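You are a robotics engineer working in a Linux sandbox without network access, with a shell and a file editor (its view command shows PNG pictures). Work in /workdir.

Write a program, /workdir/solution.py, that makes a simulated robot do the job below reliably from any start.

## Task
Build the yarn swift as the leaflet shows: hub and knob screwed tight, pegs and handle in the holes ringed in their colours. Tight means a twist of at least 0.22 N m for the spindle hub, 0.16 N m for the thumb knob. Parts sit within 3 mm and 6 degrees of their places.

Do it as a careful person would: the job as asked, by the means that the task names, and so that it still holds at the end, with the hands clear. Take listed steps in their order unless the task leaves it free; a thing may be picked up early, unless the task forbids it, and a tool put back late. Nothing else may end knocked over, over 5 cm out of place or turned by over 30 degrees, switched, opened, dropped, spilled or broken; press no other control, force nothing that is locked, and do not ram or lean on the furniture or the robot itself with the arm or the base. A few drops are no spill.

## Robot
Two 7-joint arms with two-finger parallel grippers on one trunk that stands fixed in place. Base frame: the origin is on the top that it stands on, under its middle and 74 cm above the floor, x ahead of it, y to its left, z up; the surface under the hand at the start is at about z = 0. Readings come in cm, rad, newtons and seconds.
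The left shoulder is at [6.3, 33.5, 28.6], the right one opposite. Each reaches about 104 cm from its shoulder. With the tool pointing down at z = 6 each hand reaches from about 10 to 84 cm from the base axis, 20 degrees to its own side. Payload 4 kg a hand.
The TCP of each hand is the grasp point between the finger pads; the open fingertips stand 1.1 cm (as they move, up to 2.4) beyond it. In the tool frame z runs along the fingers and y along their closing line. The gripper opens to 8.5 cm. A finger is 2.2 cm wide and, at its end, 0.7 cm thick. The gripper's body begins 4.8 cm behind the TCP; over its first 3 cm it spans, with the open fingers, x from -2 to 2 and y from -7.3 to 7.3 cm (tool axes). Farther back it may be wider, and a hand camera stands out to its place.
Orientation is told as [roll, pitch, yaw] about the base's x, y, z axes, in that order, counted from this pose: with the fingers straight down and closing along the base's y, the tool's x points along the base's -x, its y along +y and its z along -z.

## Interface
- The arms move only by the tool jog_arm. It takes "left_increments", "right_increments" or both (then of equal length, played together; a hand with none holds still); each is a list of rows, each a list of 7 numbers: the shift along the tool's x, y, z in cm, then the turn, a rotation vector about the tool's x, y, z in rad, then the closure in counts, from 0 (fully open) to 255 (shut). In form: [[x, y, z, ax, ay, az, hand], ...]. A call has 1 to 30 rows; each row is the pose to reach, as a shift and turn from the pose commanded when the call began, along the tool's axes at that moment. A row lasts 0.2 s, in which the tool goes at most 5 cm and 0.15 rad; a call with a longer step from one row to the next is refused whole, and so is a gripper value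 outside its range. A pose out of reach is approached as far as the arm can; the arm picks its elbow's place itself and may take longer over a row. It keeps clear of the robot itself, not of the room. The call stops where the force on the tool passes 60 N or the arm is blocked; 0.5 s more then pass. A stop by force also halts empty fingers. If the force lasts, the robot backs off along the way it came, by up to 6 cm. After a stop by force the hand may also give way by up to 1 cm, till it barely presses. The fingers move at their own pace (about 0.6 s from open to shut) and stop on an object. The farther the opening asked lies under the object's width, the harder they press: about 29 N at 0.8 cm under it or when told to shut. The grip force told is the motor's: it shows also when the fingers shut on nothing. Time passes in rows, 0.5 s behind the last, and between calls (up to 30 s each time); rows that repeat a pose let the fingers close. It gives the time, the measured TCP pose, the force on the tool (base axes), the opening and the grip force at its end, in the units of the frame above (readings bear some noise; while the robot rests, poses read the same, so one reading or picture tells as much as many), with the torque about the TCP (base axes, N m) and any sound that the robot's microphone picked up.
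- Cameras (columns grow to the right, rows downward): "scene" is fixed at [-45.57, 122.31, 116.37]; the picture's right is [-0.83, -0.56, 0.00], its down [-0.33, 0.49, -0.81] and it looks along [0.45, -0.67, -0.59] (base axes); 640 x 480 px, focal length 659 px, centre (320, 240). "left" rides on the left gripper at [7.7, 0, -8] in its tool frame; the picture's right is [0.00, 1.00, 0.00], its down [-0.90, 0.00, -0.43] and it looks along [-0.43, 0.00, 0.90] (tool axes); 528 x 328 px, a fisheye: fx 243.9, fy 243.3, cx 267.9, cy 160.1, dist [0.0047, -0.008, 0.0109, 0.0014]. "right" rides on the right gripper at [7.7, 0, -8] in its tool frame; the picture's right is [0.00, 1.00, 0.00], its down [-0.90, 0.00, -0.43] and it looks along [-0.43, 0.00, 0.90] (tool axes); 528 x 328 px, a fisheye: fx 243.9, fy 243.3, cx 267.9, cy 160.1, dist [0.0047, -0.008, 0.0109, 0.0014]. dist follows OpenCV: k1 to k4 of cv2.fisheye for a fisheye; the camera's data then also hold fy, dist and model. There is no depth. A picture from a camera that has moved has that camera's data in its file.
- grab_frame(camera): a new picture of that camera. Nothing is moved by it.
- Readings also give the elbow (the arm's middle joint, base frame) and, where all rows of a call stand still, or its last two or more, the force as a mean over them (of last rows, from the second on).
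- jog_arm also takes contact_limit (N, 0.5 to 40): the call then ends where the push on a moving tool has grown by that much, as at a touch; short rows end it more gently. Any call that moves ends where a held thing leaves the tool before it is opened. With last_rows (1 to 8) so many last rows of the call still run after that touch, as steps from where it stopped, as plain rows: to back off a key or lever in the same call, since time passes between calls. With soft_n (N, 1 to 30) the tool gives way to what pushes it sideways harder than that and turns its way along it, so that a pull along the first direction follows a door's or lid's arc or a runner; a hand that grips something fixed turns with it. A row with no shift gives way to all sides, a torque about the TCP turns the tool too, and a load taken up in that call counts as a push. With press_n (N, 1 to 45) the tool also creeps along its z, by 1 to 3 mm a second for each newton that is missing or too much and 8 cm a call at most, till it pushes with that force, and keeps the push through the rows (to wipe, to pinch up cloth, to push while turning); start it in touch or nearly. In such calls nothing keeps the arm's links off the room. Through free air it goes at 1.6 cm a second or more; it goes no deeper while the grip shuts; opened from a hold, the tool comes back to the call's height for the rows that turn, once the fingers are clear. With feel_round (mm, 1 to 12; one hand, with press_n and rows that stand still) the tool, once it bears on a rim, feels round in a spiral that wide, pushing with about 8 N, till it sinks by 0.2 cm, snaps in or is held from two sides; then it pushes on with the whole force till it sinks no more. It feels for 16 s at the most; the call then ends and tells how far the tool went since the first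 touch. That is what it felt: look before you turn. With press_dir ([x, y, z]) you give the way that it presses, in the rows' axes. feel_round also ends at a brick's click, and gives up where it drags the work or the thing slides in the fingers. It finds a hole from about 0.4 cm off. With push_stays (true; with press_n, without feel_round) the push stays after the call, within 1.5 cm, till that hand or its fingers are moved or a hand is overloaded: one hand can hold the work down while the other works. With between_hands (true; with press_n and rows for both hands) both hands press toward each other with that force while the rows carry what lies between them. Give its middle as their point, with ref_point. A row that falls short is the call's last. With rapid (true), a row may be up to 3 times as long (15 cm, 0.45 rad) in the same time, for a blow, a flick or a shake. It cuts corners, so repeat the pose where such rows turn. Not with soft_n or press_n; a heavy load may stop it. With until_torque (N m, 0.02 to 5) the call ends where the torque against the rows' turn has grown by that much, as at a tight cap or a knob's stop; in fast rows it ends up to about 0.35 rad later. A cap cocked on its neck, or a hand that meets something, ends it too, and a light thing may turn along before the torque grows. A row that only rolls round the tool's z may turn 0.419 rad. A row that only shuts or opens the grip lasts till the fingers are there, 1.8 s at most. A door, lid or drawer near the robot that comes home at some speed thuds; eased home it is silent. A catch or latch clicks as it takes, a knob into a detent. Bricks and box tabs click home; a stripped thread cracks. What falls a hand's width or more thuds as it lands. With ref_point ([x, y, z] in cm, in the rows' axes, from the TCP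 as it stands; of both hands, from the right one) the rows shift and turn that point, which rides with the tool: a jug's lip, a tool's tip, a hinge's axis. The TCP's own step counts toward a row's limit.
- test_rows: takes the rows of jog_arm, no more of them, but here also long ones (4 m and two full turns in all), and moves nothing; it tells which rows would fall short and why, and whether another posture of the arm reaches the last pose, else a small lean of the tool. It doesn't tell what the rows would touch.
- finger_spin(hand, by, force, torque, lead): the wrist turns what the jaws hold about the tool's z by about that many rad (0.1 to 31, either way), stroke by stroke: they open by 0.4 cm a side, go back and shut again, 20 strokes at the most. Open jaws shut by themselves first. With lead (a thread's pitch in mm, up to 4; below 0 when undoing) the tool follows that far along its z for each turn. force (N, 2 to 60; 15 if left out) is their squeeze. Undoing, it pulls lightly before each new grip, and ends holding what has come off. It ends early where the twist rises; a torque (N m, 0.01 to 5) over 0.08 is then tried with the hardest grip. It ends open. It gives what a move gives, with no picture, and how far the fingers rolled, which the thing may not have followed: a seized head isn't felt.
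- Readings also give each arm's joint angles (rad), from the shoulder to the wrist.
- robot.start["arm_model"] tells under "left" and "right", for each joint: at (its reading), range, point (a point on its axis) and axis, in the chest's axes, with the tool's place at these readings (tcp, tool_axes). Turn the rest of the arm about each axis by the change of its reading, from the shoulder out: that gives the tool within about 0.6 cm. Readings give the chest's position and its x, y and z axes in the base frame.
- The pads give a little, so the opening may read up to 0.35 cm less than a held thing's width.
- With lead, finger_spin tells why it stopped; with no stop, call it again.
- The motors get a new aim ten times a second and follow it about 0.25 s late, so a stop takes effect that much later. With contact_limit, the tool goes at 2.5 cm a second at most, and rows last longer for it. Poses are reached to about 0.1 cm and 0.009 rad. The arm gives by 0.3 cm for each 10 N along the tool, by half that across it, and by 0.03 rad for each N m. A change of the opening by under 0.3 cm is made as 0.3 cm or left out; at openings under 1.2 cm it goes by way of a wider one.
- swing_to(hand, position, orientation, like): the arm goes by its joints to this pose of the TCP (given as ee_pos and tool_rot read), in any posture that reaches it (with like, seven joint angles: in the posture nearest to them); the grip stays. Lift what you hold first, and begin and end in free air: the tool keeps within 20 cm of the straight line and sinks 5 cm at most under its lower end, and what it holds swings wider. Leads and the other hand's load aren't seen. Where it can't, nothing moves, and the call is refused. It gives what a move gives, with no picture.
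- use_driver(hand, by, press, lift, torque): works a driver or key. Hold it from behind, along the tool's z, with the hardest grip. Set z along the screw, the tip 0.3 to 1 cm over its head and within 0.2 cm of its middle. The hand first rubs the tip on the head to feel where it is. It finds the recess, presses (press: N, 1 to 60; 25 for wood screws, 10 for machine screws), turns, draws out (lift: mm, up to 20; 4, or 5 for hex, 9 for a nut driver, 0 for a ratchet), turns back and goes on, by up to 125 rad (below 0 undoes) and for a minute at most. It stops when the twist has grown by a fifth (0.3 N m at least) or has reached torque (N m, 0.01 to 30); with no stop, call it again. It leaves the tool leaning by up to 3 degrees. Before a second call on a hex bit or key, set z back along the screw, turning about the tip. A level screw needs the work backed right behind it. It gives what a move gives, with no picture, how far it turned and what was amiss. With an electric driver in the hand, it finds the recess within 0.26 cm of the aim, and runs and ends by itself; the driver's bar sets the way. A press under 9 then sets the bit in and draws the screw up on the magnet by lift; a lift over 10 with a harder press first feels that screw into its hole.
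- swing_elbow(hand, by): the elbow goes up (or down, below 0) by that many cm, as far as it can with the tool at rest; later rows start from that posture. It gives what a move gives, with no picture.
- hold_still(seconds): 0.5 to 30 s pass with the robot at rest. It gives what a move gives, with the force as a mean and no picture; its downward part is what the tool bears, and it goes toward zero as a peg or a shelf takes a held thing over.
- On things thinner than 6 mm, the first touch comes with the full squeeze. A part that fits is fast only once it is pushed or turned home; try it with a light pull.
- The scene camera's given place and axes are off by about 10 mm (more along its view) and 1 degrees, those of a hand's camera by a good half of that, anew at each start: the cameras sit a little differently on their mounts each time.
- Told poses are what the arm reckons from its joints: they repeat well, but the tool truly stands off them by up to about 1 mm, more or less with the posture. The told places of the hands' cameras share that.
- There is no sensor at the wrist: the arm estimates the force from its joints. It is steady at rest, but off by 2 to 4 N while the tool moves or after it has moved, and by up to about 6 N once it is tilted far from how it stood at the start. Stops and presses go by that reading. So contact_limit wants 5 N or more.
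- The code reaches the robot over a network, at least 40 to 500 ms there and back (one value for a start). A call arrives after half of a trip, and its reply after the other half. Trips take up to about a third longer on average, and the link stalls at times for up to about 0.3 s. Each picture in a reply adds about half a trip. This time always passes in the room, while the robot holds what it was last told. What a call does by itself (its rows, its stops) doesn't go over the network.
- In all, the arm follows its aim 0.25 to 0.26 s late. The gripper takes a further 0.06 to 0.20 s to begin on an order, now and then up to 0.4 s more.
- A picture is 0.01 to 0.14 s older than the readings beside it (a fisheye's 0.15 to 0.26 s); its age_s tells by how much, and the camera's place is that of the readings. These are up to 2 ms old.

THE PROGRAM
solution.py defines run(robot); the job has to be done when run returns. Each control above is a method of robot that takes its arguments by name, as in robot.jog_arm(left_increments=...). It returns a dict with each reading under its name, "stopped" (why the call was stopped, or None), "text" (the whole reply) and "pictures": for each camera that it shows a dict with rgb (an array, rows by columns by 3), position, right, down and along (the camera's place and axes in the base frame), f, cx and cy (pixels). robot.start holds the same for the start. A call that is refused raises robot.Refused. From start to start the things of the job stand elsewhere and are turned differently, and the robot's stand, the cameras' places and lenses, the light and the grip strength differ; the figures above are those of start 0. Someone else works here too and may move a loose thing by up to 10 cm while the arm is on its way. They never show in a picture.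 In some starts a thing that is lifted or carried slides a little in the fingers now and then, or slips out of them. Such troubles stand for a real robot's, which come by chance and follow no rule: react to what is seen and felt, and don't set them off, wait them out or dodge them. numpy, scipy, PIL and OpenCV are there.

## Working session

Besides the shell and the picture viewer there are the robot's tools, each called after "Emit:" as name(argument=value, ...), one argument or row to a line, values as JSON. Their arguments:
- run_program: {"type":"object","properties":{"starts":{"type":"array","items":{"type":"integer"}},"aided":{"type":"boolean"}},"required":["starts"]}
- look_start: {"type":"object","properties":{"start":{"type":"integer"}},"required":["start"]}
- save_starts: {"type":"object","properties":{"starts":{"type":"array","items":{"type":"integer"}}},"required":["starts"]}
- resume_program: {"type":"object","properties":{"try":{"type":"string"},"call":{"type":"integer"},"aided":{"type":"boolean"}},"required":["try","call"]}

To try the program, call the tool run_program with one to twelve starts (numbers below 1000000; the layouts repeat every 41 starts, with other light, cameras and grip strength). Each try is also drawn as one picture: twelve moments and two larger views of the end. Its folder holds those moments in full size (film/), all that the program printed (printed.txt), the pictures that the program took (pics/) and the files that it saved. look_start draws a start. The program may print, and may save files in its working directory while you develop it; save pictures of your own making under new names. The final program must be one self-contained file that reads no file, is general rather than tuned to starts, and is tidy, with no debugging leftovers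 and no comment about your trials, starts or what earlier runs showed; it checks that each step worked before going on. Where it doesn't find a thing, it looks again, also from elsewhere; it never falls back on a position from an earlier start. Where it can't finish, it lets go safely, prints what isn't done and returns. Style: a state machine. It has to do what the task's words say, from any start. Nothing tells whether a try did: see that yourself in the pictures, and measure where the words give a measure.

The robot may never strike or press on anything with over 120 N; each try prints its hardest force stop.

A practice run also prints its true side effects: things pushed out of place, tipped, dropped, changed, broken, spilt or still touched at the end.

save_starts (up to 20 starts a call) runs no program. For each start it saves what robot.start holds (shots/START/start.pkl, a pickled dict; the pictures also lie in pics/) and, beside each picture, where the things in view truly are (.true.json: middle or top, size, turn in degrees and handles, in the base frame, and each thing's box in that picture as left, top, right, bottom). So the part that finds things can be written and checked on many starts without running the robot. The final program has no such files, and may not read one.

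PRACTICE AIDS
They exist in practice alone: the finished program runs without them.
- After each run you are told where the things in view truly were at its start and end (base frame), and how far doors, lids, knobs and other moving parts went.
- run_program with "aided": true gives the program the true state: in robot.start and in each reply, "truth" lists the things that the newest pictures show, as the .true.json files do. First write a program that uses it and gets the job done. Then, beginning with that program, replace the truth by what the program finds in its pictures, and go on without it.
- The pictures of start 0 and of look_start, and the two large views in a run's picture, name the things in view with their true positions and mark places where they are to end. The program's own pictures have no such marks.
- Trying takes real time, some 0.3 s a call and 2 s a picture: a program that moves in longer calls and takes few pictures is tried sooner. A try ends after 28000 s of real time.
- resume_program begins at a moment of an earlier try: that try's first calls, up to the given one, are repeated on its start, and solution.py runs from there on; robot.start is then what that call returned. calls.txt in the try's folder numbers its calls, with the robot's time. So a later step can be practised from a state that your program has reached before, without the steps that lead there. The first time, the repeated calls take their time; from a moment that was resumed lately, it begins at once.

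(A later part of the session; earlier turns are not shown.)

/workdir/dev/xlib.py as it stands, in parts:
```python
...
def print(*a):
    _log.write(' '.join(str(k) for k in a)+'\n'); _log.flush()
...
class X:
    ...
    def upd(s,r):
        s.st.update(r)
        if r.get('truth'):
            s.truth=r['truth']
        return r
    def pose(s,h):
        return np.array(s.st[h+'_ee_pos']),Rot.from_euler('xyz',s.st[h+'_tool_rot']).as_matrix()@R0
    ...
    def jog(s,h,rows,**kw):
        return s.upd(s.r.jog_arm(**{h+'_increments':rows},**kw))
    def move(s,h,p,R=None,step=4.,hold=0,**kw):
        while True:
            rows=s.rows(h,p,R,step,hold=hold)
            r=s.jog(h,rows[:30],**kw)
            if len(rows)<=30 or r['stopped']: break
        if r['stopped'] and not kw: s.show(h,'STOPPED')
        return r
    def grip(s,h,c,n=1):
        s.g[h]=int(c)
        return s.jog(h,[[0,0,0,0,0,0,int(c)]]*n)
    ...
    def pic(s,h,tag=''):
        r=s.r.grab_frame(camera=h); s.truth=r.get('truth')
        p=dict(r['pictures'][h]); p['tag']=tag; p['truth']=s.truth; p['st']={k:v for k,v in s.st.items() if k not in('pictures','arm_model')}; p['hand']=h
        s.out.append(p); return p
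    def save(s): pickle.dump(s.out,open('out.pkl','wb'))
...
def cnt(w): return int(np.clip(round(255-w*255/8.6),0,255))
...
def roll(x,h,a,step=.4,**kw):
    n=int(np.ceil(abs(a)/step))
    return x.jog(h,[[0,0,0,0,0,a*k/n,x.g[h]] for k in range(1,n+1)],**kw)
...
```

```bash
cd /workdir; cat src/f_plan.py
```

```text
# ---------------------------------------------------------------- the leaflet's steps

class Step(NamedTuple):
    part: str
    on: str  # the part by which its place is told
    place: np.ndarray
    entry: float = 0.0  # how far above its place it first meets the work
    thread: float = 0.0  # how far above its place it rests before it is screwed down
    tight: float = 0.0


HUB_TOP = FOOT_HEIGHT + HUB_HEIGHT
ARM_LEVEL = HUB_TOP + RING_HEIGHT
KNOB_LEVEL = ARM_LEVEL + ARM_HEIGHT + RING_HEIGHT
SPINDLE_TOP = FOOT_HEIGHT + SPINDLE_LENGTH

STEPS = [
    Step("studded foot bar", "site", np.eye(4)),
    Step("cross foot bar", "studded foot bar", flat_pose(0, 0, 0, np.pi / 2), STUD_TOP - FOOT_HEIGHT / 2),
    Step("spindle hub", "studded foot bar", flat_pose(0, 0, FOOT_HEIGHT), STUD_TOP - FOOT_HEIGHT, 0.7, 0.22),
    Step("bearing ring", "studded foot bar", flat_pose(0, 0, HUB_TOP), SPINDLE_TOP - HUB_TOP),
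    Step("lower arm", "studded foot bar", flat_pose(0, 0, ARM_LEVEL), SPINDLE_TOP - ARM_LEVEL),
    Step("upper arm", "lower arm", flat_pose(0, 0, 0, np.pi / 2), SPINDLE_TOP - ARM_LEVEL - ARM_HEIGHT / 2),
    Step("bearing ring", "studded foot bar", flat_pose(0, 0, KNOB_LEVEL - RING_HEIGHT), SPINDLE_TOP - KNOB_LEVEL + RING_HEIGHT),
    Step("thumb knob", "studded foot bar", flat_pose(0, 0, KNOB_LEVEL), SPINDLE_TOP - KNOB_LEVEL, 0.85, 0.16),
    *[Step("skein peg", arm, flat_pose(side * PEG_HOLE, 0, ARM_HEIGHT - TENON), TENON)
      for arm in ("lower arm", "upper arm") for side in (1, -1)],
    Step("winding handle", "upper arm", flat_pose(HANDLE_HOLE, 0, ARM_HEIGHT - TENON), TENON),
]

# The half sizes that the four bars cover, seen from above in the site's axes, in the order in which they are built.
FOOTPRINTS = {"studded foot bar": (13, 1.8), "cross foot bar": (1.8, 13), "lower arm": (20, 1.5), "upper arm": (1.5, 20)}
# How many of these bars are built while a thing still has to be kept clear of them; four for all others.
BARS_BEFORE = {"studded foot bar": 0, "cross foot bar": 1, "spindle hub": 2, "lower arm": 2, "peg block": 2, "upper arm": 3}


# ---------------------------------------------------------------- grasps

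# Each part's width between the pads, and the levels on the standing part between which the pads hold it.
GRIPS = {"studded foot bar": (3.6, 0.5, 2.7), "cross foot bar": (3.6, 0.5, 2.7), "lower arm": (3.0, 0.35, 2.2),
         "upper arm": (3.0, 0.35, 2.2), "spindle hub": (3.58, 1.3, 3.0), "bearing ring": (3.1, 0.1, 0.8),
         "thumb knob": (3.4, 0.3, 1.9), "skein peg": (1.4, 3.6, 7.0), "winding handle": (2.2, 2.7, 4.7)}
LYING_GRIPS = {"spindle hub": (1.7, 1.4), "bearing ring": (0.4, 0.6), "thumb knob": (1.2, 0.9), "skein peg": (5.0, 1.0),
               "winding handle": (3.7, 1.0)}
LYING_LEANS = {-45: 0.8, -35: 0.3, -28: 1.5, -15: 0.5, 0: 0.0, 15: 0.5, 45: 0.3, 55: 0.0}
LOOK_HEIGHT = 7.0


class Grasp(NamedTuple):
    tool: np.ndarray
    width: float
    cost: float


class Move(NamedTuple):
    """A part, who takes it and how, and where it is to go."""
    part: Part
    hand: Hand
    hold: np.ndarray  # the part's pose in the tool frame
    width: float
    opening: float
    goal: np.ndarray = None


def pad_pose(centre, yaw, lean, width, lowest, band):
    """The tool pose whose pads reach down to the lowest level and, within the band of levels, are centred on the point."""
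    x, z = np.meshgrid(np.linspace(-1.1, 1.1, 23), fingertip(width) - np.linspace(0, 3.0, 31))
    T = tool_pose((0, 0, 0), yaw, lean)
    pad = apply(T, np.c_[x.ravel(), 0 * x.ravel(), z.ravel()])
    lift = lowest - pad[:, 2].min()
    middle = pad[(band[0] <= pad[:, 2] + lift) & (pad[:, 2] + lift <= band[1])].mean(0)
    return shifted(T, (centre[0] - middle[0], centre[1] - middle[1], lift))


def grasps(part):
    """The ways to take hold of the part as it lies."""
    width, low, high = GRIPS[part.name]
    origin, axis = part.pose[:3, 3], part.pose[:3, 2]
    if part.shape.is_turned and abs(axis[2]) < 0.7:
        along, depth = LYING_GRIPS[part.name]
        centre = origin + along * axis
        return [Grasp(pad_pose(centre, azimuth(axis) + flip, deg(lean), width, max(0.12, centre[2] - depth), centre[2] + np.array([-0.2, 0.2])),
                      width, cost) for flip in (0, np.pi) for lean, cost in LYING_LEANS.items()]
    floor = part.cloud[:, 2].min()
    if not part.shape.is_turned:
        width = width if abs(axis[2]) > 0.7 else part.shape.boxes[0, 1, 2]
        ways = [(part.middle + heading(part.yaw + flip) * offset, part.yaw + flip, lean, cost + (lean / 22) ** 2)
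                for flip in (0, np.pi) for offset, cost in ((3.5, 0), (5.0, 0.7), (-3.5, 1.0), (7.0, 3.0), (-6.0, 3.0)) for lean in (0, -15, 15, -30, 30)]
    else:
        yaws = part.yaw + deg(np.arange(0, 360, 45 if part.name == "thumb knob" else 15))
        leans = (0, -15, 15, -28, 28, -40, 40) if axis[2] > 0 else (-45, 45, -35, 55)
        ways = [(origin, yaw, lean, (lean / 20) ** 2 * (axis[2] > 0)) for yaw in yaws for lean in leans]
    band = (floor + low, floor + high)
    return [Grasp(pad_pose(centre, yaw, deg(lean), width, band[0], band), width, cost) for centre, yaw, lean, cost in ways]


def righted(T, angle=0.0):
    """The rotation of T after the least turn that leaves its z axis at that angle from the vertical."""
    axis = np.cross(T[:3, 2], UP)
    return turn(axis / max(norm(axis), 1e-9) * (np.arctan2(norm(axis), T[2, 2]) - angle)) @ T[:3, :3]


def resting(shape, rotation, x, y):
    """The pose in which the shape, turned so, rests on the table with its middle over the point."""
    T = pose((0, 0, 0), rotation)
    return shifted(T, np.r_[(x, y) - apply(T, shape.middle)[:2], -apply(T, shape.corners)[:, 2].min()])


def box_gap(boxes, T, points, limit):
    """The least distance, up to the limit, from the boxes at pose T to the points (x, y, z and a margin of their own)."""
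    local = (points[:, :3] - T[:3, 3]) @ T[:3, :3]
    near = ((local > boxes[:, 0].min(0) - limit - 1) & (local < boxes[:, 1].max(0) + limit + 1)).all(1)
    outside = np.maximum(np.maximum(boxes[:, None, 0] - local[near], local[near] - boxes[:, None, 1]), 0)
    return (norm(outside) - points[near, 3]).min(initial=limit)


def box_corners(boxes, T):
    picks = np.array(list(itertools.product((0, 1), repeat=3)))
    return apply(T, boxes[:, picks, np.arange(3)].reshape(-1, 3))


def crowding(gap):
    return 6 * max(0.0, 1 - gap) ** 2 if gap > 0.12 else np.inf


def ease(hand, points):
    """A rough cost of working straight down at the points."""
    radius = norm(points[..., :2] - hand.base[:2])
    return np.where((24 < radius) & (radius < 69), np.maximum(0, np.maximum((33 - radius) / 5, (radius - 57) / 6)) ** 2, np.inf)


def rim(part):
    """A few points round the part, seen from above, and last of all its middle."""
    hull = cv2.convexHull(apply(part.pose, part.shape.corners)[:, :2].astype(np.float32))[:, 0]
    hull = np.vstack([hull, hull[:1]])
    length = np.r_[0, np.cumsum(norm(np.diff(hull, axis=0)))]
    marks = np.linspace(0, length[-1], int(length[-1] / 2) + 5)
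    return np.vstack([np.c_[np.interp(marks, length, hull[:, 0]), np.interp(marks, length, hull[:, 1])], part.middle[:2]])


def room_left(name, points, bars):
    """By how much a thing's rim, in the site's axes, keeps clear enough of those bars to be fetched; below 0 it doesn't."""
    room = np.full(points.shape[:-2], np.inf)
    for bar in bars:
        gaps = norm(np.maximum(np.abs(points) - FOOTPRINTS[bar], 0))
        room = np.minimum(room, gaps.min(-1) - 2.5)
        if "arm" in bar and name in GRIPS:
            room = np.minimum(room, gaps[..., -1] - (8.5 if name == "upper arm" else 7.0))
    return room


def bars_before(name):
    return list(FOOTPRINTS)[:BARS_BEFORE.get(name, 4)]


# ---------------------------------------------------------------- the scene and plans in it

class Scene:
    """What is known of the table and the things on it."""

    def __init__(self, hands):
        self.hands = hands
        self.table, self.site = None, None
        self.leaflet, self.block = Part("leaflet"), Part("peg block")
        self.fixtures = [self.leaflet, Part("trunk", np.eye(4))] + [Part("arm base", pose(hand.base)) for hand in hands]
        self.loose, self.built, self.todo = [Part(step.part) for step in STEPS], [], list(STEPS)

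    @property
    def things(self):
        return [part for part in [*self.fixtures, self.block, *self.loose, *self.built] if part.pose is not None]

    def part(self, name):
        return next(part for part in self.built + self.loose if part.name == name)

    def place(self, step):
        return (self.site if step.on == "site" else self.part(step.on).pose) @ step.place

    def lift(self, part, step):
        """How far the part stands above the step's place; infinite unless it is upright and right over it."""
        place = self.place(step)
        off = part.pose[:3, 3] - place[:3, 3]
        in_line = part.shape.is_turned or abs(wrap(part.yaw - azimuth(place[:, 0]), np.pi)) < deg(5)
        return off[2] if in_line and part.upright and norm(off[:2]) < 0.35 and off[2] > -0.4 else np.inf

    def on_table(self, points, margin=0.0):
        return (np.abs((points[..., :2] - self.table[:2, 3]) @ self.table[:2, :2]) < TABLE_HALF - margin).all(-1)

    def obstacles(self, without=None):
        clouds = [(part.cloud, 0.7 * (part in self.fixtures)) for part in self.things if part is not without]
        return np.vstack([np.c_[cloud, np.full(len(cloud), margin)] for cloud, margin in clouds])

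    def gap(self, boxes, T, obstacles, limit=2.0):
        """The room round the boxes at pose T: to the obstacles, the wall and whatever stands beside the table."""
        corners = apply(inverse(self.table), box_corners(boxes, T))
        beside = np.maximum(TABLE_HALF[1] + 14 - np.abs(corners[:, 1]), corners[:, 2] - 28)
        return min(box_gap(boxes, T, obstacles, limit), TABLE_HALF[0] - 2 - corners[:, 0].max(), beside.min())

    def shaft_gap(self, tool, opening, obstacles):
        """The room that the gripper has on its way straight down to the pose."""
        boxes = gripper_boxes(opening)
        return min(self.gap(boxes, shifted(tool, UP * lift), obstacles) for lift in (0.4, 2.5, 5.0, 8.0))

    def grip_room(self, part, grasp, obstacles):
        """The cost and the opening with which the fingers best get round the part."""
        boxes = gripper_boxes(grasp.width)
        own = np.c_[part.cloud, np.zeros(len(part.cloud))]
        if box_corners(boxes[[1, 2, 3, 5, 6, 7, 8, 9, 10, 11]], grasp.tool)[:, 2].min() < 0.1 or box_gap(boxes[8:], grasp.tool, own, 1) < 0.1:
            return np.inf, 0
        best = (np.inf, 0)
        for spare, cost in ((1.8, 0), (1.0, 0.8), (0.45, 3.0)):
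            if cost < best[0]:
                best = min(best, (cost + crowding(self.shaft_gap(grasp.tool, grasp.width + spare, obstacles)), grasp.width + spare))
        return best

    def drop_room(self, move, obstacles):
        """The cost of the gripper's closeness to other things where it lets go."""
        tool = move.goal @ inverse(move.hold)
        lowest = box_corners(gripper_boxes(move.width), tool)[:, 2].min()
        return crowding(self.shaft_gap(tool, move.width + 0.8, obstacles)) + (np.inf if lowest < -0.9 else max(0, -3 * lowest))

    def goal_costs(self, move, goals):
        """The move once for each goal (cost, pose) that the hand can bring the part to, with its cost."""
        for cost, goal in goals:
            tool = goal @ inverse(move.hold)
            cost += move.hand.strain(tool) if abs(tool[2, 1]) < 0.25 else np.inf
            if cost < np.inf:
                yield cost + max(0, tool[2, 2] + 0.7) * 3, move._replace(goal=goal)

    def moves(self, part, goals, busy, straight=False):
        """The ways to bring the part to one of the goals, the cheapest first; busy is the hand that is at work."""
        obstacles, queue, order, rooms, given = self.obstacles(part), [], itertools.count(), {}, []

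        def push(cost, *entry):
            if cost < np.inf:
                heapq.heappush(queue, (cost, next(order), *entry))

        for index, grasp in enumerate(grasps(part)):
            hold = inverse(grasp.tool) @ part.pose
            for hand in self.hands if not straight or hold[2, 2] < -0.995 else ():
                strain = max(hand.strain(grasp.tool), hand.strain(shifted(grasp.tool, UP * LOOK_HEIGHT)))
                travel = 0.15 * abs(hand.coordinates(grasp.tool)[3] - hand.here[3]) + 0.5 * (hand is not busy)
                push(grasp.cost + strain + travel, "grip", (index, hand), Move(part, hand, hold, grasp.width, 0), grasp)
        while queue:
            cost, _, stage, key, move, grasp = heapq.heappop(queue)
            if stage == "grip":
                if key[0] not in rooms:
                    rooms[key[0]] = self.grip_room(part, grasp, obstacles)
                push(cost + rooms[key[0]][0], "goal", key, move._replace(opening=rooms[key[0]][1]), grasp)
            elif stage == "goal":
                twist = move.hand.coordinates(grasp.tool)[3]
                for extra, option in self.goal_costs(move, goals):
                    end_twist = move.hand.coordinates(option.goal @ inverse(move.hold))[3]
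                    extra += 0.15 * abs(end_twist - twist) + 2 * straight * max(0, deg(225) - end_twist)
                    push(cost + extra, "drop", key, option, grasp)
            elif given.count(key) >= 2:
                continue
            elif stage == "drop":
                push(cost + self.drop_room(move, obstacles), "ready", key, move, grasp)
            else:
                given.append(key)
                DEV["cost"] = cost  # dev
                yield move

    def seats(self, step, part):
        """The poses (cost, pose) in which the part counts as fitted."""
        place = shifted(self.place(step), UP * step.thread)
        if part.shape.is_turned:
            return [(0.0, pose(place[:3, 3], turn(UP * yaw) @ righted(part.pose))) for yaw in deg(np.arange(0, 360, 15))]
        seats = [place, place @ flat_pose(0, 0, 0, np.pi)]
        crank = np.array([HANDLE_HOLE, 0, 0])
        return [(min(3.0, *(ease(hand, apply(T, crank)) for hand in self.hands)) * (part.name == "upper arm"), T) for T in seats]

    def spots(self, part, lying=False, count=8):
        """Poses (cost, pose) on the table in which the part is out of the way and easy to take up again.

        A turned part is stood upright; if it stands on its head, or is to stay lying, it is laid on its side.
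        """
        if not part.shape.is_turned:
            level = min((stance[:3, :3] for stance in stances(part.shape)), key=lambda R: -R[2] @ part.pose[2, :3])
            rotations, yaws, spins = [level], deg(np.arange(0, 180, 15)), (0, np.pi)
        else:
            if part.pose[2, 2] < -0.7:
                rotations = [part.pose[:3, :3] @ turn(heading(a) * np.pi / 2) for a in deg(np.arange(0, 360, 45))]
            else:
                rotations = [righted(part.pose, np.pi / 2 * lying)]
            yaws, spins = [0.0], deg(np.arange(0, 360, 30))
        model = Part(part.name, resting(part.shape, rotations[0], 0, 0))
        points = rim(model)
        if part.shape.is_turned:
            points = np.vstack([[heading(a)[:2] * norm(points).max() for a in deg(np.arange(0, 360, 45))], (0, 0)])
        x, y, yaw = (a.ravel() for a in np.meshgrid(np.arange(6, 66, 2.0), np.arange(-60, 61, 2.0), yaws))
        c, s = np.cos(yaw)[:, None], np.sin(yaw)[:, None]
        world = np.dstack([x[:, None] + c * points[:, 0] - s * points[:, 1], y[:, None] + s * points[:, 0] + c * points[:, 1]])
        free = self.distances(world, part).min(1)
        room = room_left(part.name, (world - self.site[:2, 3]) @ self.site[:2, :2], bars_before(part.name))
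        eases = np.array([ease(hand, world[:, -1]) for hand in self.hands])
        cost = (norm(world[:, -1] - part.middle[:2]) / 25 + (np.maximum(0, 7 - free) / 3) ** 2 + np.maximum(0, 2 - room) / 2
                + eases.min(0) + np.minimum(eases.max(0), 4) / 4)
        cost[(free < 2.5) | (room < 0.3) | ~self.on_table(world, 4).all(1)] = np.inf
        goals = []
        for _ in range(count):
            k = cost.argmin()
            if cost[k] < np.inf:
                goals += [(cost[k], resting(part.shape, turn(UP * (yaw[k] + spin)) @ R, x[k], y[k])) for R in rotations for spin in spins]
                cost[np.hypot(x - x[k], y - y[k]) + 10 * np.abs(wrap(yaw - yaw[k], np.pi)) < 7] = np.inf
        obstacles = self.obstacles(part)
        return [(cost + self.righting_cost(Part(part.name, T), obstacles), T) for cost, T in goals] if lying else goals

    def righting_cost(self, part, obstacles):
        """The cost of the best grasp with which a lying part can be stood upright."""
        steep = [(grasp.cost + min(hand.strain(grasp.tool) for hand in self.hands), grasp) for grasp in grasps(part)
                 if grasp.tool[:3, 2] @ part.pose[:3, 2] < -0.55]
        cost, grasp = min(steep, key=lambda entry: entry[0])
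        return 2 * (cost + self.grip_room(part, grasp, obstacles)[0]) if cost < 2 else np.inf

    def distances(self, points, without):
        """How far each point lies from the nearest thing, seen from above."""
        def cells(points):
            return tuple(np.moveaxis(np.clip(2 * points[..., :2] + 200, 0, 399).astype(int), -1, 0))

        free = np.ones((400, 400), np.uint8)
        free[cells(self.obstacles(without))] = 0
        return cv2.distanceTransform(free, cv2.DIST_L2, 5)[cells(points)] / 2

    def best_site(self):
        """Where to build: in easy reach of both hands, with room for the arms and little to clear away."""
        bar = self.part("studded foot bar")
        grid = np.meshgrid(np.arange(20, 47, 1.5), np.arange(-27, 28, 1.5), deg(np.arange(0, 180, 10)))
        x, y, yaw = (np.r_[own, values.ravel()] for own, values in zip((*bar.pose[:2, 3], bar.yaw), grid))
        centre, along, across = np.c_[x, y], np.c_[np.cos(yaw), np.sin(yaw)], np.c_[-np.sin(yaw), np.cos(yaw)]
        cost = np.r_[0 if bar.upright else np.inf, np.full(len(x) - 1, 1.5)] + sum(np.minimum(ease(hand, centre), 8) for hand in self.hands)
        holes = [centre + side * PEG_HOLE * way for side in (-1, 1) for way in (along, across)]
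        peg_hands = [hand for hand in self.hands if ease(hand, self.block.middle) < np.inf] or self.hands
        cost += sum(np.minimum(np.min([ease(hand, hole) for hand in peg_hands], 0), 8) for hole in holes) / 2
        cost += sum(30 * ~self.on_table(centre + side * 15 * way) for side in (-1, 1) for way in (along, across))
        rings = []
        for part in self.things:
            away = rim(part)[None] - centre[:, None]
            local = np.dstack([np.sum(away * along[:, None], 2), np.sum(away * across[:, None], 2)])
            room = room_left(part.name, local, bars_before(part.name))
            if part.name == "bearing ring":
                rings.append(room)
                room = room_left(part.name, local, bars_before("spindle hub"))
            if part in self.loose and part.name != "skein peg":
                cost += (room < 0) * (3 + part.shape.size[0] / 10) + 0.1 * np.clip(2 - room, 0, 2)
            else:
                cost += 10 * np.maximum(0, -room)
                cost += (part is not self.block) * np.maximum(0, 22 - norm(away).min(1)) ** 2 / 8
        cost += 3 * (np.max(rings, 0) < 0)
        k = cost.argmin()
        note("site", x[k], y[k], np.degrees(yaw[k]), "cost", cost[k], "stays" * int(k == 0))  # dev
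        return flat_pose(x[k], y[k], 0, yaw[k]), k == 0

    def room_of(self, part, bars):
        return room_left(part.name, (rim(part) - self.site[:2, 3]) @ self.site[:2, :2], bars)

    def blockers(self, step):
        """The loose parts that have to be cleared away before the step."""
        return [part for part in self.loose if step.part in bars_before(part.name) and part.name != "skein peg"
                and self.room_of(part, [step.part]) < -0.7]

    def route(self, hand, start, end, opening, load=None, hold=None):
        """Tool poses that lead from start to end (the hand's coordinates) over and round everything; None if none do."""
        obstacles, boxes = self.obstacles(load), gripper_boxes(opening)

        def is_free(coordinates, margin=1.5):
            T = hand.place_of(coordinates)
            bodies = [(boxes, T)] + ([(load.shape.boxes, T @ hold)] if load else [])
            return all(box_corners(*body)[:, 2].min() > margin and self.gap(*body, obstacles) > margin for body in bodies)

        def at(coordinates, height):
            return np.r_[coordinates[:2], max(coordinates[2], height), coordinates[3:]]

        def clear_above(coordinates):
            return next((c for c in (at(coordinates, coordinates[2] + lift) for lift in range(0, 26, 2)) if is_free(c, 1.9)), coordinates)

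        first, last = clear_above(start), clear_above(end)
        options = []
        for height in (0, 10, 14, 18, 22, 27, 32, 38):
            options.append((height, [at(first, height), at(last, height)]))
            for share, radius in itertools.product((0.5, 0.1, 0.9), (40, 32, 50)):
                via = [np.array([start[0] + share * (end[0] - start[0]), radius, height, twist, 0, 0]) for twist in (start[3], end[3])]
                options.append((height + 12, [at(first, min(height, first[2] + 5)), *via, at(last, min(height, last[2] + 5))]))
        for _, keys in sorted(options, key=lambda option: option[0]):
            way = between(keys)
            strains = (hand.strain(hand.place_of(c)) for c in way[::2])
            if all(strain < np.inf for strain in itertools.dropwhile(np.isinf, strains)) and all(map(is_free, way[1::2])):
                return [hand.place_of(c) for c in [*way, end]]
        return None


def between(keys):
    """Hand coordinates that lead evenly from one key to the next, about a row apart."""
    way = [keys[0]]
    for a, b in zip(keys, keys[1:]):
        change = b - a
        shift = norm(np.array([change[0] * max(a[1], b[1]), change[1], change[2]]))
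        angle = norm(np.array([change[0] + change[3], change[4], change[5]]))
        count = int(max(shift / (0.9 * ROW_SHIFT), angle / (0.9 * ROW_TURN))) + 1
        way += [a + change * k / count for k in range(1, count + 1)]
    return way
```

```bash
cd /workdir; cat src/g_watch.py; cat dev/e12.py; cat dev/lg.sh; cat dev/ed.py; ls dev runs
```

```text
# ---------------------------------------------------------------- keeping the scene up to date

BARS = ("upper arm", "lower arm", "studded foot bar", "cross foot bar")
SEARCH_ORDER = (*BARS[:2], "peg block", *BARS[2:], "spindle hub", "thumb knob", "winding handle", "bearing ring", "skein peg")
NUDGED = (0.3, 0.3, 0, 0, 0, 0.05)
IN_HAND = (0.15, 0.1, 0.15, 0.003, 0.03, 0.003)
SLID_IN_HAND = (1.0, 0.1, 1.0, 0.01, 0.3, 0.01)


class Lookout:
    """Brings the scene in line with the pictures."""

    def __init__(self, scene):
        self.scene = scene
        self.block_holes = BLOCK_HOLES[:4]

    @property
    def lost(self):
        scene = self.scene
        pegs_due = [part for part in scene.loose if part.name == "skein peg" and part.last_seen is None]
        parts = [part for part in [scene.block, *scene.loose] if part.pose is None and (scene.block.pose is not None or part not in pegs_due)]
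        return sorted(parts, key=lambda part: SEARCH_ORDER.index(part.name))

    @property
    def bars(self):
        return [part for part in self.scene.things if part.name in BARS]

    def is_plausible(self, part):
        return self.scene.on_table(part.middle, -1) and all(
            norm(other.cloud - part.middle).min() > 1.15 for other in self.scene.things if other is not part)

    def survey(self, views):
        """Find the table, the leaflet and the parts, correcting the cameras roughly on the way."""
        scene = self.scene
        for part in [scene.leaflet, scene.block, *scene.loose]:
            part.pose = part.last_seen = part.hole = None
        for hand in scene.hands:
            hand.table_tint = table_tint([view for view in views if view.hand is hand])
        for view in views:
            view.label()
        self.find_room(views)
        arms = [scene.part(name) for name in BARS[:2]]
        for arm in arms:
            find(arm, views, scene.things, self.is_plausible, 0.3, stances(arm.shape)[:1])
        calibrate(self.bars, views, scene.things, (1.5, 0.8, 0.4))
        for arm in arms:
            arm.pose = None
        self.seek(views, 0.6, [part for part in self.lost if not part.shape.is_turned])
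        calibrate(self.bars, views, scene.things, (0.6, 0.3))
        self.find_room(views)
        self.seek(views, 0.65)

    def find_room(self, views):
        self.scene.table = find_table(views)
        self.scene.leaflet.pose = find_leaflet(views, azimuth(self.scene.table[:, 0]))

    def seek(self, views, least, parts=None):
        """Search the views for what is lost."""
        for part in parts or self.lost:
            if part is self.scene.block:
                self.find_block(views, least)
            elif not self.find_in_place(part, views):
                score = find(part, views, self.scene.things, self.is_plausible, least)
                note("find", part.name, score, part.pose is not None and part.middle, truth(part))  # dev

    def find_in_place(self, part, views):
        """Look for a part that was lost near its place in the swift."""
        scene, step = self.scene, self.scene.todo[0]
        if part.name == step.part and step.entry and part.last_seen is not None and norm((part.last_seen - scene.place(step)[:3, 3])[:2]) < 4:
            if self.height_over(part, step, views, 0.72) is None:
                part.pose = None
        return part.pose is not None

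    def find_block(self, views, least):
        """Find the peg block, and the holes in which its pegs stand."""
        scene, block = self.scene, self.scene.block
        pegs = [part for part in scene.loose if part.name == "skein peg" and part.pose is None and part.last_seen is None]
        block.shape = filled_block(self.block_holes)
        score = find(block, views, scene.things, self.is_plausible, least)
        block.shape = SHAPES["peg block"]
        note("find block", score, block.pose is not None and block.middle, truth(block))  # dev
        if block.pose is not None:
            places = {x: block.pose @ flat_pose(x, 0, BLOCK_HEIGHT - TENON) for x in BLOCK_HOLES}
            holes = sorted(places, key=lambda x: -likeness(Part("skein peg", places[x]), views, scene.things)[0])
            for peg, x in zip(pegs, holes):
                peg.pose, peg.hole = places[x], x

    def lose_block(self):
        pegs = [part for part in self.scene.loose if part.hole is not None]
        self.block_holes = [peg.hole for peg in pegs]
        for peg in pegs:
            peg.pose, peg.hole = None, None
        self.scene.block.lose()

    def confirm(self, part, view):
        """Refine the part's pose from a close view; says whether it is there."""
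        before, others = part.pose, self.scene.things
        spread = (0.5, 0.5, 0, 0, 0, 0.02 if part.name != "thumb knob" and part.shape.is_turned and part.upright else 0.2)
        matched = fit(part, [view], others, spread, (1.0, 0.4, 0.15))
        score, sight = likeness(part, [view], others)
        note("confirm", part.name, "matched", matched, "like", score, "sight", sight, "moved", part.pose[:2, 3] - before[:2, 3], truth(part))  # dev
        if matched < 0.45 or score < 0.6:
            part.pose = before
        return part.pose is not before

    def notice_changes(self, view, busy):
        """Follow the loose things near the camera, and mark those as lost whose places are bare."""
        scene = self.scene
        for part in [scene.block, *scene.loose]:
            if part is busy or part.pose is None or part.hole is not None or norm(part.cloud[::10] - view.eye).min() > 35:
                continue
            score, sight = likeness(part, [view], scene.things)
            if sight > 0.3 and score < 0.3:
                note("gone?", part.name, score, sight, truth(part))  # dev
                self.lose_block() if part is scene.block else part.lose()
            elif sight > 0.3 and part is not scene.block:
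                before = part.pose
                if fit(part, [view], scene.things, NUDGED, (0.8, 0.3)) < 0.5:
                    part.pose = before

    def riders(self, arm):
        return [part for part in self.scene.built if part.name == arm or part.shape.is_turned and part.step.on == arm]

    def set_swift(self, poses):
        for part, T in zip(self.scene.built, poses):
            part.pose = T
        self.scene.site = poses[0]

    def move_swift(self, parts, motion):
        self.set_swift([motion @ part.pose if part in parts else part.pose for part in self.scene.built])

    def track_swift(self, views):
        """Refine the pose of what is built, whose arms may have turned; says whether it is there."""
        scene, built = self.scene, self.scene.built
        if not built:
            return True
        lower, upper = self.riders("lower arm"), self.riders("upper arm")
        before = [part.pose for part in built]
        best = (0.0, before)
        for reaches, slack in (((0.5, 0.2, 0.1), 1), ((2.5, 1.0, 0.4, 0.15), 5)):
            self.set_swift(before)
            if lower and slack > 1:
                self.best_turn(lower + upper, views)
            axis = built[0].pose
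            groups = [(built, axis, (0.3 * slack, 0.3 * slack, 0, 0, 0, 0.03 * slack)), (lower + upper, axis, (0, 0, 0, 0, 0, 0.1)),
                      (lower, axis, (0.02, 0.02, 0, 0, 0, 0.01)), (upper, axis, (0.02, 0.02, 0, 0, 0, 0.01))]
            matched = fit_groups(built, views, scene.things, [group for group in groups if group[0]], reaches)
            bars = [likeness(part, views, scene.things) for part in built if part.name in BARS]
            score = min([score for score, sight in bars if sight > 0.15], default=1.0)
            note("   swift matched", matched, "like", score, truth(*[p for p in built if p.name in BARS and p.name[0] != "c"]))  # dev
            if score > 0.55 and matched > max(0.45, best[0] + 0.05):
                best = (matched, [part.pose for part in built])
            if best[0] > 0.7:
                break
        self.set_swift(best[1])
        return best[0] > 0

    def best_turn(self, parts, views):
        """Turn the parts about the spindle to where the pictures show the arms."""
        axis, scores = self.scene.built[0].pose, []
        notch = axis @ flat_pose(0, 0, 0, deg(6)) @ inverse(axis)
        self.move_swift(parts, np.linalg.matrix_power(inverse(notch), 15))
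        for k in range(-14, 16):
            self.move_swift(parts, notch)
            scores.append(sum(likeness(part, views, self.scene.things)[0] for part in parts if part.name in BARS) - 0.002 * abs(k))
        self.move_swift(parts, np.linalg.matrix_power(inverse(notch), 29 - int(np.argmax(scores))))

    def find_swift(self, views):
        """Search for what is built by its uppermost bar."""
        scene = self.scene
        bar = [part for part in scene.built if part.name in BARS][-1]
        model, others = Part(bar.name), [part for part in scene.things if part not in scene.built]
        find(model, views, others, lambda part: norm(part.middle - bar.middle) < 25, 0.45, [pose(UP * bar.pose[2, 3])])
        if model.pose is None:
            return False
        flip = np.pi * (abs(wrap(model.yaw - bar.yaw)) > np.pi / 2)
        shift = model.pose @ flat_pose(0, 0, 0, flip) @ inverse(bar.pose)
        self.move_swift(scene.built, shift)
        found = self.track_swift(views)
        if not found:
            self.move_swift(scene.built, inverse(shift))
        return found

    def measure_hold(self, hand, view):
        """Refine how the load sits between the fingers, where it may have slid or turned; says whether it is seen there."""
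        part, others = hand.load, self.scene.things
        pad, before = hand.pose @ pose((0, 0, fingertip(hand.opening) - 1.0)), part.pose
        matched = fit(part, [view], others, IN_HAND, (0.4, 0.15, 0.1), pad)
        best = (matched + likeness(part, [view], others)[0], part.pose)
        first = best[0]  # dev
        if matched < 0.75:
            starts = []
            for pitch, x, z in itertools.product(deg(np.arange(-80, 81, 10)), (-0.8, 0, 0.8), (0, 0.8)):
                part.pose = pad @ motion([x, 0, z, 0, pitch, 0]) @ inverse(pad) @ before
                starts.append((likeness(part, [view], others)[0] - 0.1 * abs(pitch), part.pose))
            for _, part.pose in [best] + sorted(starts, key=lambda start: -start[0])[:4]:
                matched = fit(part, [view], others, SLID_IN_HAND, (1.0, 0.4, 0.15), pad)
                best = max(best, (matched + likeness(part, [view], others)[0] - 0.1, part.pose), key=lambda entry: entry[0])
        part.pose = best[1]
        change = inverse(pad) @ part.pose @ inverse(before) @ pad  # dev
        note("   hold", first, best[0], "slid", change[:3, 3], np.degrees(rotvec(change)[1]), truth(part))  # dev
        hand.hold = inverse(hand.pose) @ part.pose
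        return best[0] > 0.9

    def height_over(self, part, step, views, least=0.55):
        """How far the part sits above its place, on the upright line through it; None if it isn't seen there."""
        scene, starts = self.scene, []
        others = [other for other in scene.things if other is not part]
        place = scene.place(step)
        flips = (0, np.pi) if part.name == "upper arm" else deg([0, 15, 30]) if part.name == "thumb knob" else (0,)
        for lift, flip in itertools.product(np.arange(0, step.entry + 0.3, 0.5), flips):
            part.pose = place @ flat_pose(0, 0, lift, flip)
            starts.append((likeness(part, views, others)[0] - 0.03 * lift, part.pose))
        part.pose = max(starts, key=lambda start: start[0])[1]
        spread = (0.03, 0.03, 0.5, 0.01, 0.01, 0.01 if part.shape.is_turned and part.name != "thumb knob" else 0.2)
        matched = fit(part, views, others, spread, (0.8, 0.3, 0.1), pose(part.pose[:3, 3]))
        score, sight = likeness(part, views, others)
        note("   sits", part.name, part.pose[:3, 3] - place[:3, 3], "matched", matched, "like", score, sight, truth(part))  # dev
        return part.pose[2, 3] - place[2, 3] if matched > least - 0.1 and score > least else None
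def run(robot):
    x=X(robot); h='left'; x.g[h]=255
    x.show(h,'start'); tr(x,h,['hub','stud'])
    for s in range(4):
        kw=dict(press_n=14) if s<2 else dict(press_n=5) if s==2 else {}
        for k in range(3):
            roll(x,h,1.3,step=.14,**kw); x.show(h,'roll'); tr(x,h,['hub','stud'])
        x.grip(h,cnt(4.9)); x.show(h,'open'); tr(x,h,['hub'])
        p,R=x.pose(h); x.move(h,[p[0],p[1],7.1]); 
        roll(x,h,-3.9); x.show(h,'back'); tr(x,h,['hub'])
        x.grip(h,255); x.show(h,'grip'); tr(x,h,['hub'])
    x.save()
#!/bin/bash
# lg.sh run [from to]
cat /workdir/runs/$1/log.txt | sed -e 's/ tilt 0.0\/0//g' -e 's/  */ /g' | awk -v a=${2:-0} -v b=${3:-99999} '$1>=a && $1<=b' | cut -c1-200
def sub(p,*pairs):
    p='/workdir/src/'+p; s=open(p).read()
    for a,b in zip(pairs[::2],pairs[1::2]):
        assert s.count(a)==1,(p,a,s.count(a))
        s=s.replace(a,b)
    open(p,'w').write(s)
def fn(p,name,new):
    """replace the def called name (up to the next def/class/comment rule at the same or lower indent)"""
    import re
    p='/workdir/src/'+p; s=open(p).read()
    m=list(re.finditer(r'^( *)def %s\('%name,s,re.M)); assert len(m)==1,(name,len(m)); m=m[0]
    n=re.compile(r'\n+^ {0,%d}[^ \n]'%len(m.group(1)),re.M).search(s,m.end())
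    e=n.start() if n else len(s)-1
    open(p,'w').write(s[:m.start()]+new.strip('\n')+s[e:])
dev:
a.png
b.png
build.sh
cam.py
dv.py
e1.py
e10.py
e11.py
e12.py
e2.py
e3.py
e4.py
e5.py
e6.py
e7.py
e8.py
e9.py
ed.py
keep.py
l.png
last.sh
lay.py
lay0.png
lay12.png
lay24.png
lg.sh
m1.py
m2.py
mont.py
p1.py
p2.py
p3.py
s1.py
sc.png
t1.py
t2.py
t3.py
t4.py
t5.py
t6.py
t7.py
t8.py
t9.py
tints.pkl
v1.py
xlib.py

runs:
003_start0
004_start0
005_start0
006_start0
007_start0
008_start0
009_start0
010_start0
011_start0
012_start0
013_start0
014_start0
015_start0
015_start11
015_start15
015_start2
015_start22
015_start8
016_start15
016_start2
016_start8
017_start11
017_start13
017_start15
017_start2
017_start20
017_start22
017_start23
017_start24
017_start3
017_start4
017_start7
017_start8
018_start0
018_start12
018_start28
018_start3
019_start0
019_start12
019_start28
019_start3
020_start0
021_start0
021_start12
021_start28
021_start3
```

```bash
cd /workdir; sed -n 148,158p runs/021_start0/calls.txt | cut -c1-200; dev/lg.sh 021_start0 280 420 | cut -c1-220; cat src/b_shapes.py
```

```text
148 358.6 s jog_arm
149 366.8 s jog_arm
150 368.7 s jog_arm
151 373.3 s jog_arm
152 374.6 s jog_arm
153 376.7 s jog_arm
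154 383.8 s jog_arm
155 385.5 s jog_arm
156 390.1 s jog_arm
157 391.4 s jog_arm
158 393.6 s jog_arm
 296.2 stroke 234.68 turns 1.76 at [33.84 -1.42 6.33] [-1.4 3.8 13. ] [ 0.02 0.07 -0.07] 3.56 [31.6 20.69 59.61]
 313.1 stroke 234.48 turns 2.41 at [33.74 -1.49 6.41] [-3.5 5.4 12.3] [-0.21 0.04 -0.01] 3.59 [32.7 21.4 58.9]
 330.1 stroke 234.84 turns 3.07 at [33.76 -1.42 6.29] [-0.2 3.1 13.2] [-0.08 0.17 0.01] 3.51 [34. 22.09 58.1 ]
 348.9 stroke 234.68 turns 3.72 at [33.83 -1.4 6.15] [-2.1 1.5 12.1] [-0.09 0.09 0.06] 3.51 [34.79 22.7 57.5 ]
 366.8 stroke 229.34 turns 4.37 at [33.84 -1.44 6.21] [-1.9 5.2 12.4] [-0.11 -0.18 -0.01] 3.56 [34.49 22.52 57.7 ]
 383.8 stroke 224.76 turns 5.01 at [33.77 -1.45 6.07] [-5.3 3.7 13.2] [-0.15 -0.06 0.12] 3.59 [34.69 22.5 57.5 ]
 399.8 | ['stopped in row 19 (left hand): the torque grew by the amount asked'] z 6.15 F [-0.1 0.9 0.6]
 399.8 stroke 142.37 turns 5.63 at [33.76 -1.32 6.15] [-0.1 0.9 0.6] [-0.19 0.06 -0.09] 3.56 [28.28 18.11 61.09]
 401.7 tighten [33.96 -1.36 6.14] 71.91 [-1.1 3.1 12.8] [-0.17 0.12 0.25] 3.56
 401.7 [('studd', -3.0, 2.1), ('lower', 179.0, 1.1), ('spind', 153.0, 6.7)] [0.16, 0.2, 0.12]
 409.9 tighten [33.98 -1.39 6.09] 65.89 [-2.3 3.2 13.5] [-0.14 -0.04 0.21] 3.56
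 409.9 [('studd', -3.0, 2.1), ('lower', 179.0, 1.1), ('spind', 148.0, 6.7)] [0.14, 0.11, 0.08]
 418.2 tighten [33.99 -1.44 5.89] 59.99 [ 0.2 1.7 12.9] [-0.12 0.28 0.08] 3.59
 418.2 [('studd', -3.0, 2.1), ('lower', 179.0, 1.1), ('spind', 148.0, 6.7)] [0.07, 0.07, 0.06]

# ---------------------------------------------------------------- shapes

BLUE, BROWN, TAN, YELLOW, GREEN, TEAL, RED, GREY, DARK, MINT, STEEL, HIDDEN, NOTHING = range(13)


class Solid:
    """A convex piece of one colour, spanned between two polygons of equal corner count."""

    def __init__(self, bottom, top, colour):
        n = len(bottom)
        self.colour = colour
        self.corners = np.vstack([bottom, top]).astype(float)
        self.low, self.high = self.corners.min(0), self.corners.max(0)
        self.centre = (self.low + self.high) / 2
        self.radius = norm(self.corners - self.centre).max()
        i, j = np.arange(n), (np.arange(n) + 1) % n
        faces = np.vstack([np.c_[i, j, j + n], [[0, 1, 2], [n, n + 1, n + 2]]])
        a, b, c = (self.corners[faces[:, k]] for k in range(3))
        normals = np.cross(b - a, c - a)
        normals *= (np.sign(np.sum(normals * (a - self.centre), 1)) / norm(normals))[:, None]
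        self.normals, self.offsets = normals, np.sum(normals * a, 1)
        self.edges = np.vstack([np.c_[i, j], np.c_[i + n, j + n], np.c_[j, j + n]])
        self.edge_faces = np.vstack([np.c_[i, np.full(n, n)], np.c_[i, np.full(n, n + 1)], np.c_[i, j]])
        self.is_mark = (self.high - self.low).min() < 0.05

    def hit(self, origin, rays):
        """How far along each unit ray the solid begins; inf where the ray misses it."""
        distance = np.full(len(rays), np.inf)
        to_centre = self.centre - origin
        near = np.flatnonzero(to_centre @ to_centre - np.maximum(rays @ to_centre, 0) ** 2 < self.radius ** 2)
        if len(near):
            slope = rays[near] @ self.normals.T
            t = (self.offsets - self.normals @ origin) / np.where(np.abs(slope) < 1e-9, 1e-9, slope)
            enter = np.where(slope <= -1e-9, t, -np.inf).max(1)
            leave = np.where(slope > -1e-9, t, np.inf).min(1)
            distance[near] = np.where((enter < leave) & (enter > 0), enter, np.inf)
        return distance

    def outline(self, eye, spacing):
        """Points on the silhouette as seen from eye, an angle of spacing apart, with their outward directions."""
        front = self.normals @ eye > self.offsets
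        edges = self.edges[front[self.edge_faces[:, 0]] != front[self.edge_faces[:, 1]]]
        start, along = self.corners[edges[:, 0]], self.corners[edges[:, 1]] - self.corners[edges[:, 0]]
        sight = start + along / 2 - eye
        seen_length = np.cumsum(norm(np.cross(along, sight)) / norm(sight) ** 2)
        if not len(edges):
            return start, along
        steps = np.interp(np.arange(spacing / 2, seen_length[-1], spacing), np.r_[0, seen_length], np.arange(len(edges) + 1))
        index = steps.astype(int)
        points = start[index] + along[index] * (steps - index)[:, None]
        outward = np.cross(along[index], points - eye)
        return points, outward * (np.sign(np.sum(outward * (points - self.centre), 1)) / norm(outward))[:, None]

    def skin(self, spacing):
        """Points all over the surface, about spacing apart."""
        axes = [np.linspace(a, b, int((b - a) / spacing) + 2) for a, b in zip(self.low, self.high)]
        points = np.stack(np.meshgrid(*axes), -1).reshape(-1, 3)
        height = points @ self.normals.T - self.offsets
        face, outside = height.argmax(1), height.max(1)
        return (points - self.normals[face] * outside[:, None])[np.abs(outside) < 0.55 * spacing]


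def box(x, y, z, colour):
    square = [(x[0], y[0]), (x[1], y[0]), (x[1], y[1]), (x[0], y[1])]
    return Solid(np.c_[square, [z[0]] * 4], np.c_[square, [z[1]] * 4], colour)


def turned(profile, colour, x=0.0, sides=24):
    """The solids of a turned shape, given as (height, radius) pairs, about an upright axis through x."""
    angles = (np.arange(sides) + 0.5) * 2 * np.pi / sides
    rims = [np.c_[x + r * np.cos(angles), r * np.sin(angles), np.full(sides, z)] for z, r in profile]
    return [Solid(a, b, colour) for a, b in zip(rims, rims[1:]) if b[0, 2] != a[0, 2]]


def mark(x, z, radius, colour, layer=1):
    """A painted disc, or the mouth of a hole, on a level face; a negative layer puts it on an underside."""
    return turned([(z, radius), (z + 0.004 * layer, radius)], colour, x)


def notched_bar(length, width, height, notch_up, colour):
    y, gap = (-width / 2, width / 2), width / 2 + 0.05
    web = (0, height / 2) if notch_up else (height / 2, height)
    return [box((-length / 2, -gap), y, (0, height), colour), box((gap, length / 2), y, (0, height), colour),
            box((-gap, gap), y, web, colour)]


def swift_arm(notch_up, colour):
    solids = notched_bar(40, 3, ARM_HEIGHT, notch_up, colour) + mark(0, 1.1 if notch_up else ARM_HEIGHT, 0.41, DARK)
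    solids += mark(0, 0 if notch_up else 1.1, 0.41, DARK, -1)
    for side in (-1, 1):
        solids += mark(side * PEG_HOLE, ARM_HEIGHT, 1.17, GREEN) + mark(side * PEG_HOLE, ARM_HEIGHT, 0.6, colour, 2)
        for x in (9.5, PEG_HOLE, 15.5):
            solids += mark(side * x, ARM_HEIGHT, 0.5, DARK, 3)
    return solids


class Shape:
    """What one kind of thing looks like. Its origin is the middle of its underside; a bar lies along x."""

    def __init__(self, solids, is_turned=False, skin_spacing=0.6):
        self.solids, self.is_turned = solids, is_turned
        self.colour = solids[0].colour
        self.bulk = [solid for solid in solids if not solid.is_mark]
        self.corners = np.vstack([solid.corners for solid in self.bulk])
        self.size = np.ptp(self.corners, axis=0)
        self.middle = self.corners.min(0) + self.size / 2
        self.cloud = np.vstack([solid.skin(skin_spacing) for solid in self.bulk])
        self.boxes = np.array([[solid.low, solid.high] for solid in self.bulk])


FOOT_HEIGHT, HUB_HEIGHT, RING_HEIGHT, ARM_HEIGHT = 2.7, 3.0, 0.8, 2.2
STUD_TOP, SPINDLE_LENGTH, TENON, PITCH = 4.1, 8.0, 1.3, 0.1
PEG_HOLE, HANDLE_HOLE, BLOCK_HOLES, BLOCK_HEIGHT = 12.5, 18.5, (-9.0, -4.5, 0.0, 4.5, 9.0), 2.4
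PEG_PROFILE = np.array([(0, 0.45), (TENON, 0.45), (TENON, 0.7), (8.2, 0.7), (8.6, 0.9), (9.1, 0.9), (9.4, 0.5)])

SHAPES = {
    "studded foot bar": Shape(notched_bar(26, 3.6, FOOT_HEIGHT, True, BROWN) + turned([(1.35, 0.38), (STUD_TOP, 0.38)], STEEL)),
    "cross foot bar": Shape(notched_bar(26, 3.6, FOOT_HEIGHT, False, BROWN) + mark(0, FOOT_HEIGHT, 0.43, DARK)
                            + mark(0, 1.35, 0.43, DARK, -1)),
    "lower arm": Shape(swift_arm(True, TAN)),
    "upper arm": Shape(swift_arm(False, YELLOW) + mark(HANDLE_HOLE, ARM_HEIGHT, 1.17, RED)
                       + mark(HANDLE_HOLE, ARM_HEIGHT, 0.6, YELLOW, 2) + mark(HANDLE_HOLE, ARM_HEIGHT, 0.5, DARK, 3)),
    "spindle hub": Shape(turned([(0, 1.79), (HUB_HEIGHT, 1.79)], TAN) + mark(0, 0, 0.43, DARK, -1)
                         + turned([(HUB_HEIGHT, 0.37), (SPINDLE_LENGTH, 0.37)], STEEL), True),
    "bearing ring": Shape(turned([(0, 1.55), (RING_HEIGHT, 1.55)], GREY) + mark(0, RING_HEIGHT, 0.42, DARK)
                          + mark(0, 0, 0.42, DARK, -1), True),
    "thumb knob": Shape(turned([(0, 1.84), (1.8, 1.84), (2.3, 1.4)], TEAL, sides=8) + mark(0, 0, 0.43, DARK, -1), True),
    "skein peg": Shape(turned(PEG_PROFILE, GREEN), True),
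    "winding handle": Shape(turned([(0, 0.45), (TENON, 0.45), (TENON, 0.7), (2.5, 0.85), (3.7, 1.1), (4.8, 0.95), (5.3, 0.5)], RED), True),
    "peg block": Shape([box((-11.2, 11.2), (-2.2, 2.2), (0, BLOCK_HEIGHT), BROWN)]
                       + [solid for x in BLOCK_HOLES for solid in mark(x, BLOCK_HEIGHT, 0.5, DARK)]),
    "leaflet": Shape([Solid([(-9.65, -21, 0), (9.65, -21, 0), (9.65, 21, 0), (-9.65, 21, 0)],
                            [(3.2, -21, 26.5), (4.0, -21, 26.5), (4.0, 21, 26.5), (3.2, 21, 26.5)], GREY)], skin_spacing=1.5),
    "arm base": Shape(turned([(0, 4.7), (22, 4.7), (24, 5.6), (36, 5.6)], GREY, sides=16), True, skin_spacing=1.5),
    "trunk": Shape(turned([(0, 5.2), (8, 5.2)], GREY, sides=16) + [box((-14, 4.5), (-4.5, 4.5), (7.5, 10.5), DARK),
                                                                   box((-14, 2), (-3, 3), (10.5, 40), DARK)], skin_spacing=1.5),
}


def filled_block(holes):
    """The peg block and the pegs that stand in it, as one shape."""
    pegs = [solid for x in holes for solid in turned(PEG_PROFILE + (BLOCK_HEIGHT - TENON, 0), GREEN, x, sides=12)]
    return Shape(SHAPES["peg block"].solids + pegs, skin_spacing=1.5)


def fingertip(opening):
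    """How far the fingertips stand beyond the TCP."""
    return np.interp(opening, [1.7, 3.25, 4.4, 5.9, 7.3, 8.5], [2.41, 2.34, 2.19, 1.9, 1.55, 1.12])


def gripper_boxes(opening):
    """The gripper, its camera and the wrist as boxes (low and high corner) in the tool frame."""
    half, tip = opening / 2, fingertip(opening)
    finger = [[(-1.1, half, tip - 0.8), (1.1, half + 0.75, tip)],
              [(-1.1, half, tip - 4.0), (1.1, half + 1.4, tip - 0.6)],
              [(-1.9, half - 0.2, tip - 6.0), (1.9, half + 3.0, tip - 3.9)],
              [(-1.9, half / 2, -6.5), (1.9, min(7.3, half + 4.7), tip - 5.5)]]
    mirrored = [[(x0, -y1, z0), (x1, -y0, z1)] for (x0, y0, z0), (x1, y1, z1) in finger]
    body = [[(-2.0, -7.3, -10.0), (2.0, 7.3, -4.8)], [(-3.8, -4.3, -16.0), (3.8, 4.3, -7.8)],
            [(3.0, -2.2, -13.0), (10.0, 2.2, -7.4)], [(-4.7, -4.9, -36.0), (9.0, 4.9, -14.0)]]
    return np.array(finger + mirrored + body)


def finger_solids(opening):
    """What the hand's own camera sees of the gripper, in the tool frame."""
    def level(side, x, inner, outer, z):
        return [(-x, side * inner, z), (x, side * inner, z), (x, side * outer, z), (-x, side * outer, z)]

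    half, tip = opening / 2, fingertip(opening)
    pieces = [((1.13, half - 0.03, half + 0.9, tip), (1.13, half - 0.03, half + 1.5, tip - 3.9)),
              ((1.95, half - 0.05, half + 1.3, tip - 4.1), (1.95, 0.4 + half / 5, 2.2 + half / 4, -7.2)),
              ((1.3, half + 0.5, half + 2.9, tip - 4.0), (1.3, 3.0, 7.0, -7.0))]
    return [box((-1.6, 1.6), (-3.0, 3.0), (-7.0, -4.8), HIDDEN)] + [
        Solid(level(side, *low), level(side, *high), HIDDEN) for side in (-1, 1) for low, high in pieces]


def cast(eye, rays, bodies):
    """Distance, colour and solid (as its id) of what each unit ray meets first; bodies are (solids, pose) pairs."""
    distance, colour, which = np.full(len(rays), np.inf), np.full(len(rays), NOTHING), np.zeros(len(rays), np.int64)
    for solids, T in bodies:
        origin, local_rays = (eye - T[:3, 3]) @ T[:3, :3], rays @ T[:3, :3]
        for solid in solids:
            t = solid.hit(origin, local_rays)
            nearer = t < distance
            distance[nearer], colour[nearer], which[nearer] = t[nearer], solid.colour, id(solid)
    return distance, colour, which
```

```bash
cd /workdir; cat > dev/e13.py <<'EOF'
def sh(x,h,tag):
    st=x.st; p,R=x.pose(h)
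    print(f"{tag:8s} p={p} yaw={np.degrees(np.arctan2(-R[1,0],-R[0,0])):.1f} F={st[h+'_ft_force']} T={st[h+'_torque']} w={st[h+'_width']} {st['stopped'] or ''}")
def ty(x,h):
    x.pic(h); print('      ',[(t['name'][:5],t['yaw'],t['centre']) for t in x.truth if t['name'] in ('spindle hub','studded foot bar')])
def run(robot):
    x=X(robot); h='left'; x.g[h]=255
    sh(x,h,'start'); ty(x,h)
    x.grip(h,cnt(4.9)); sh(x,h,'open')
    c=[t for t in x.truth if t['name']=='spindle hub'][0]['centre']
    p,R=x.pose(h); x.move(h,[c[0],c[1],7.6]); 
    roll(x,h,-4.2,step=.2); x.move(h,[c[0],c[1],6.3],hold=3); sh(x,h,'back'); ty(x,h)
    for k in range(8):
        x.jog(h,[[0,0,0.1,0,0,0,x.g[h]]]*3); sh(x,h,'down')
    x.grip(h,255); sh(x,h,'grip'); ty(x,h)
    roll(x,h,3.6,step=.14,until_torque=0.15); sh(x,h,'roll'); ty(x,h)
    for k in range(10):
        x.jog(h,[[0,0,0,0,0,0.06,255]]*4); sh(x,h,'step'); 
        if k%2: ty(x,h)
    x.upd(robot.hold_still(seconds=3)); sh(x,h,'still')
    x.grip(h,cnt(4.9)); sh(x,h,'open'); ty(x,h)
    x.jog(h,[[0,0,-1.5,0,0,0,x.g[h]]]*3); sh(x,h,'up'); ty(x,h)
    x.save()
EOF
cat dev/xlib.py dev/e13.py > solution.py
```

```text
(no output)
```

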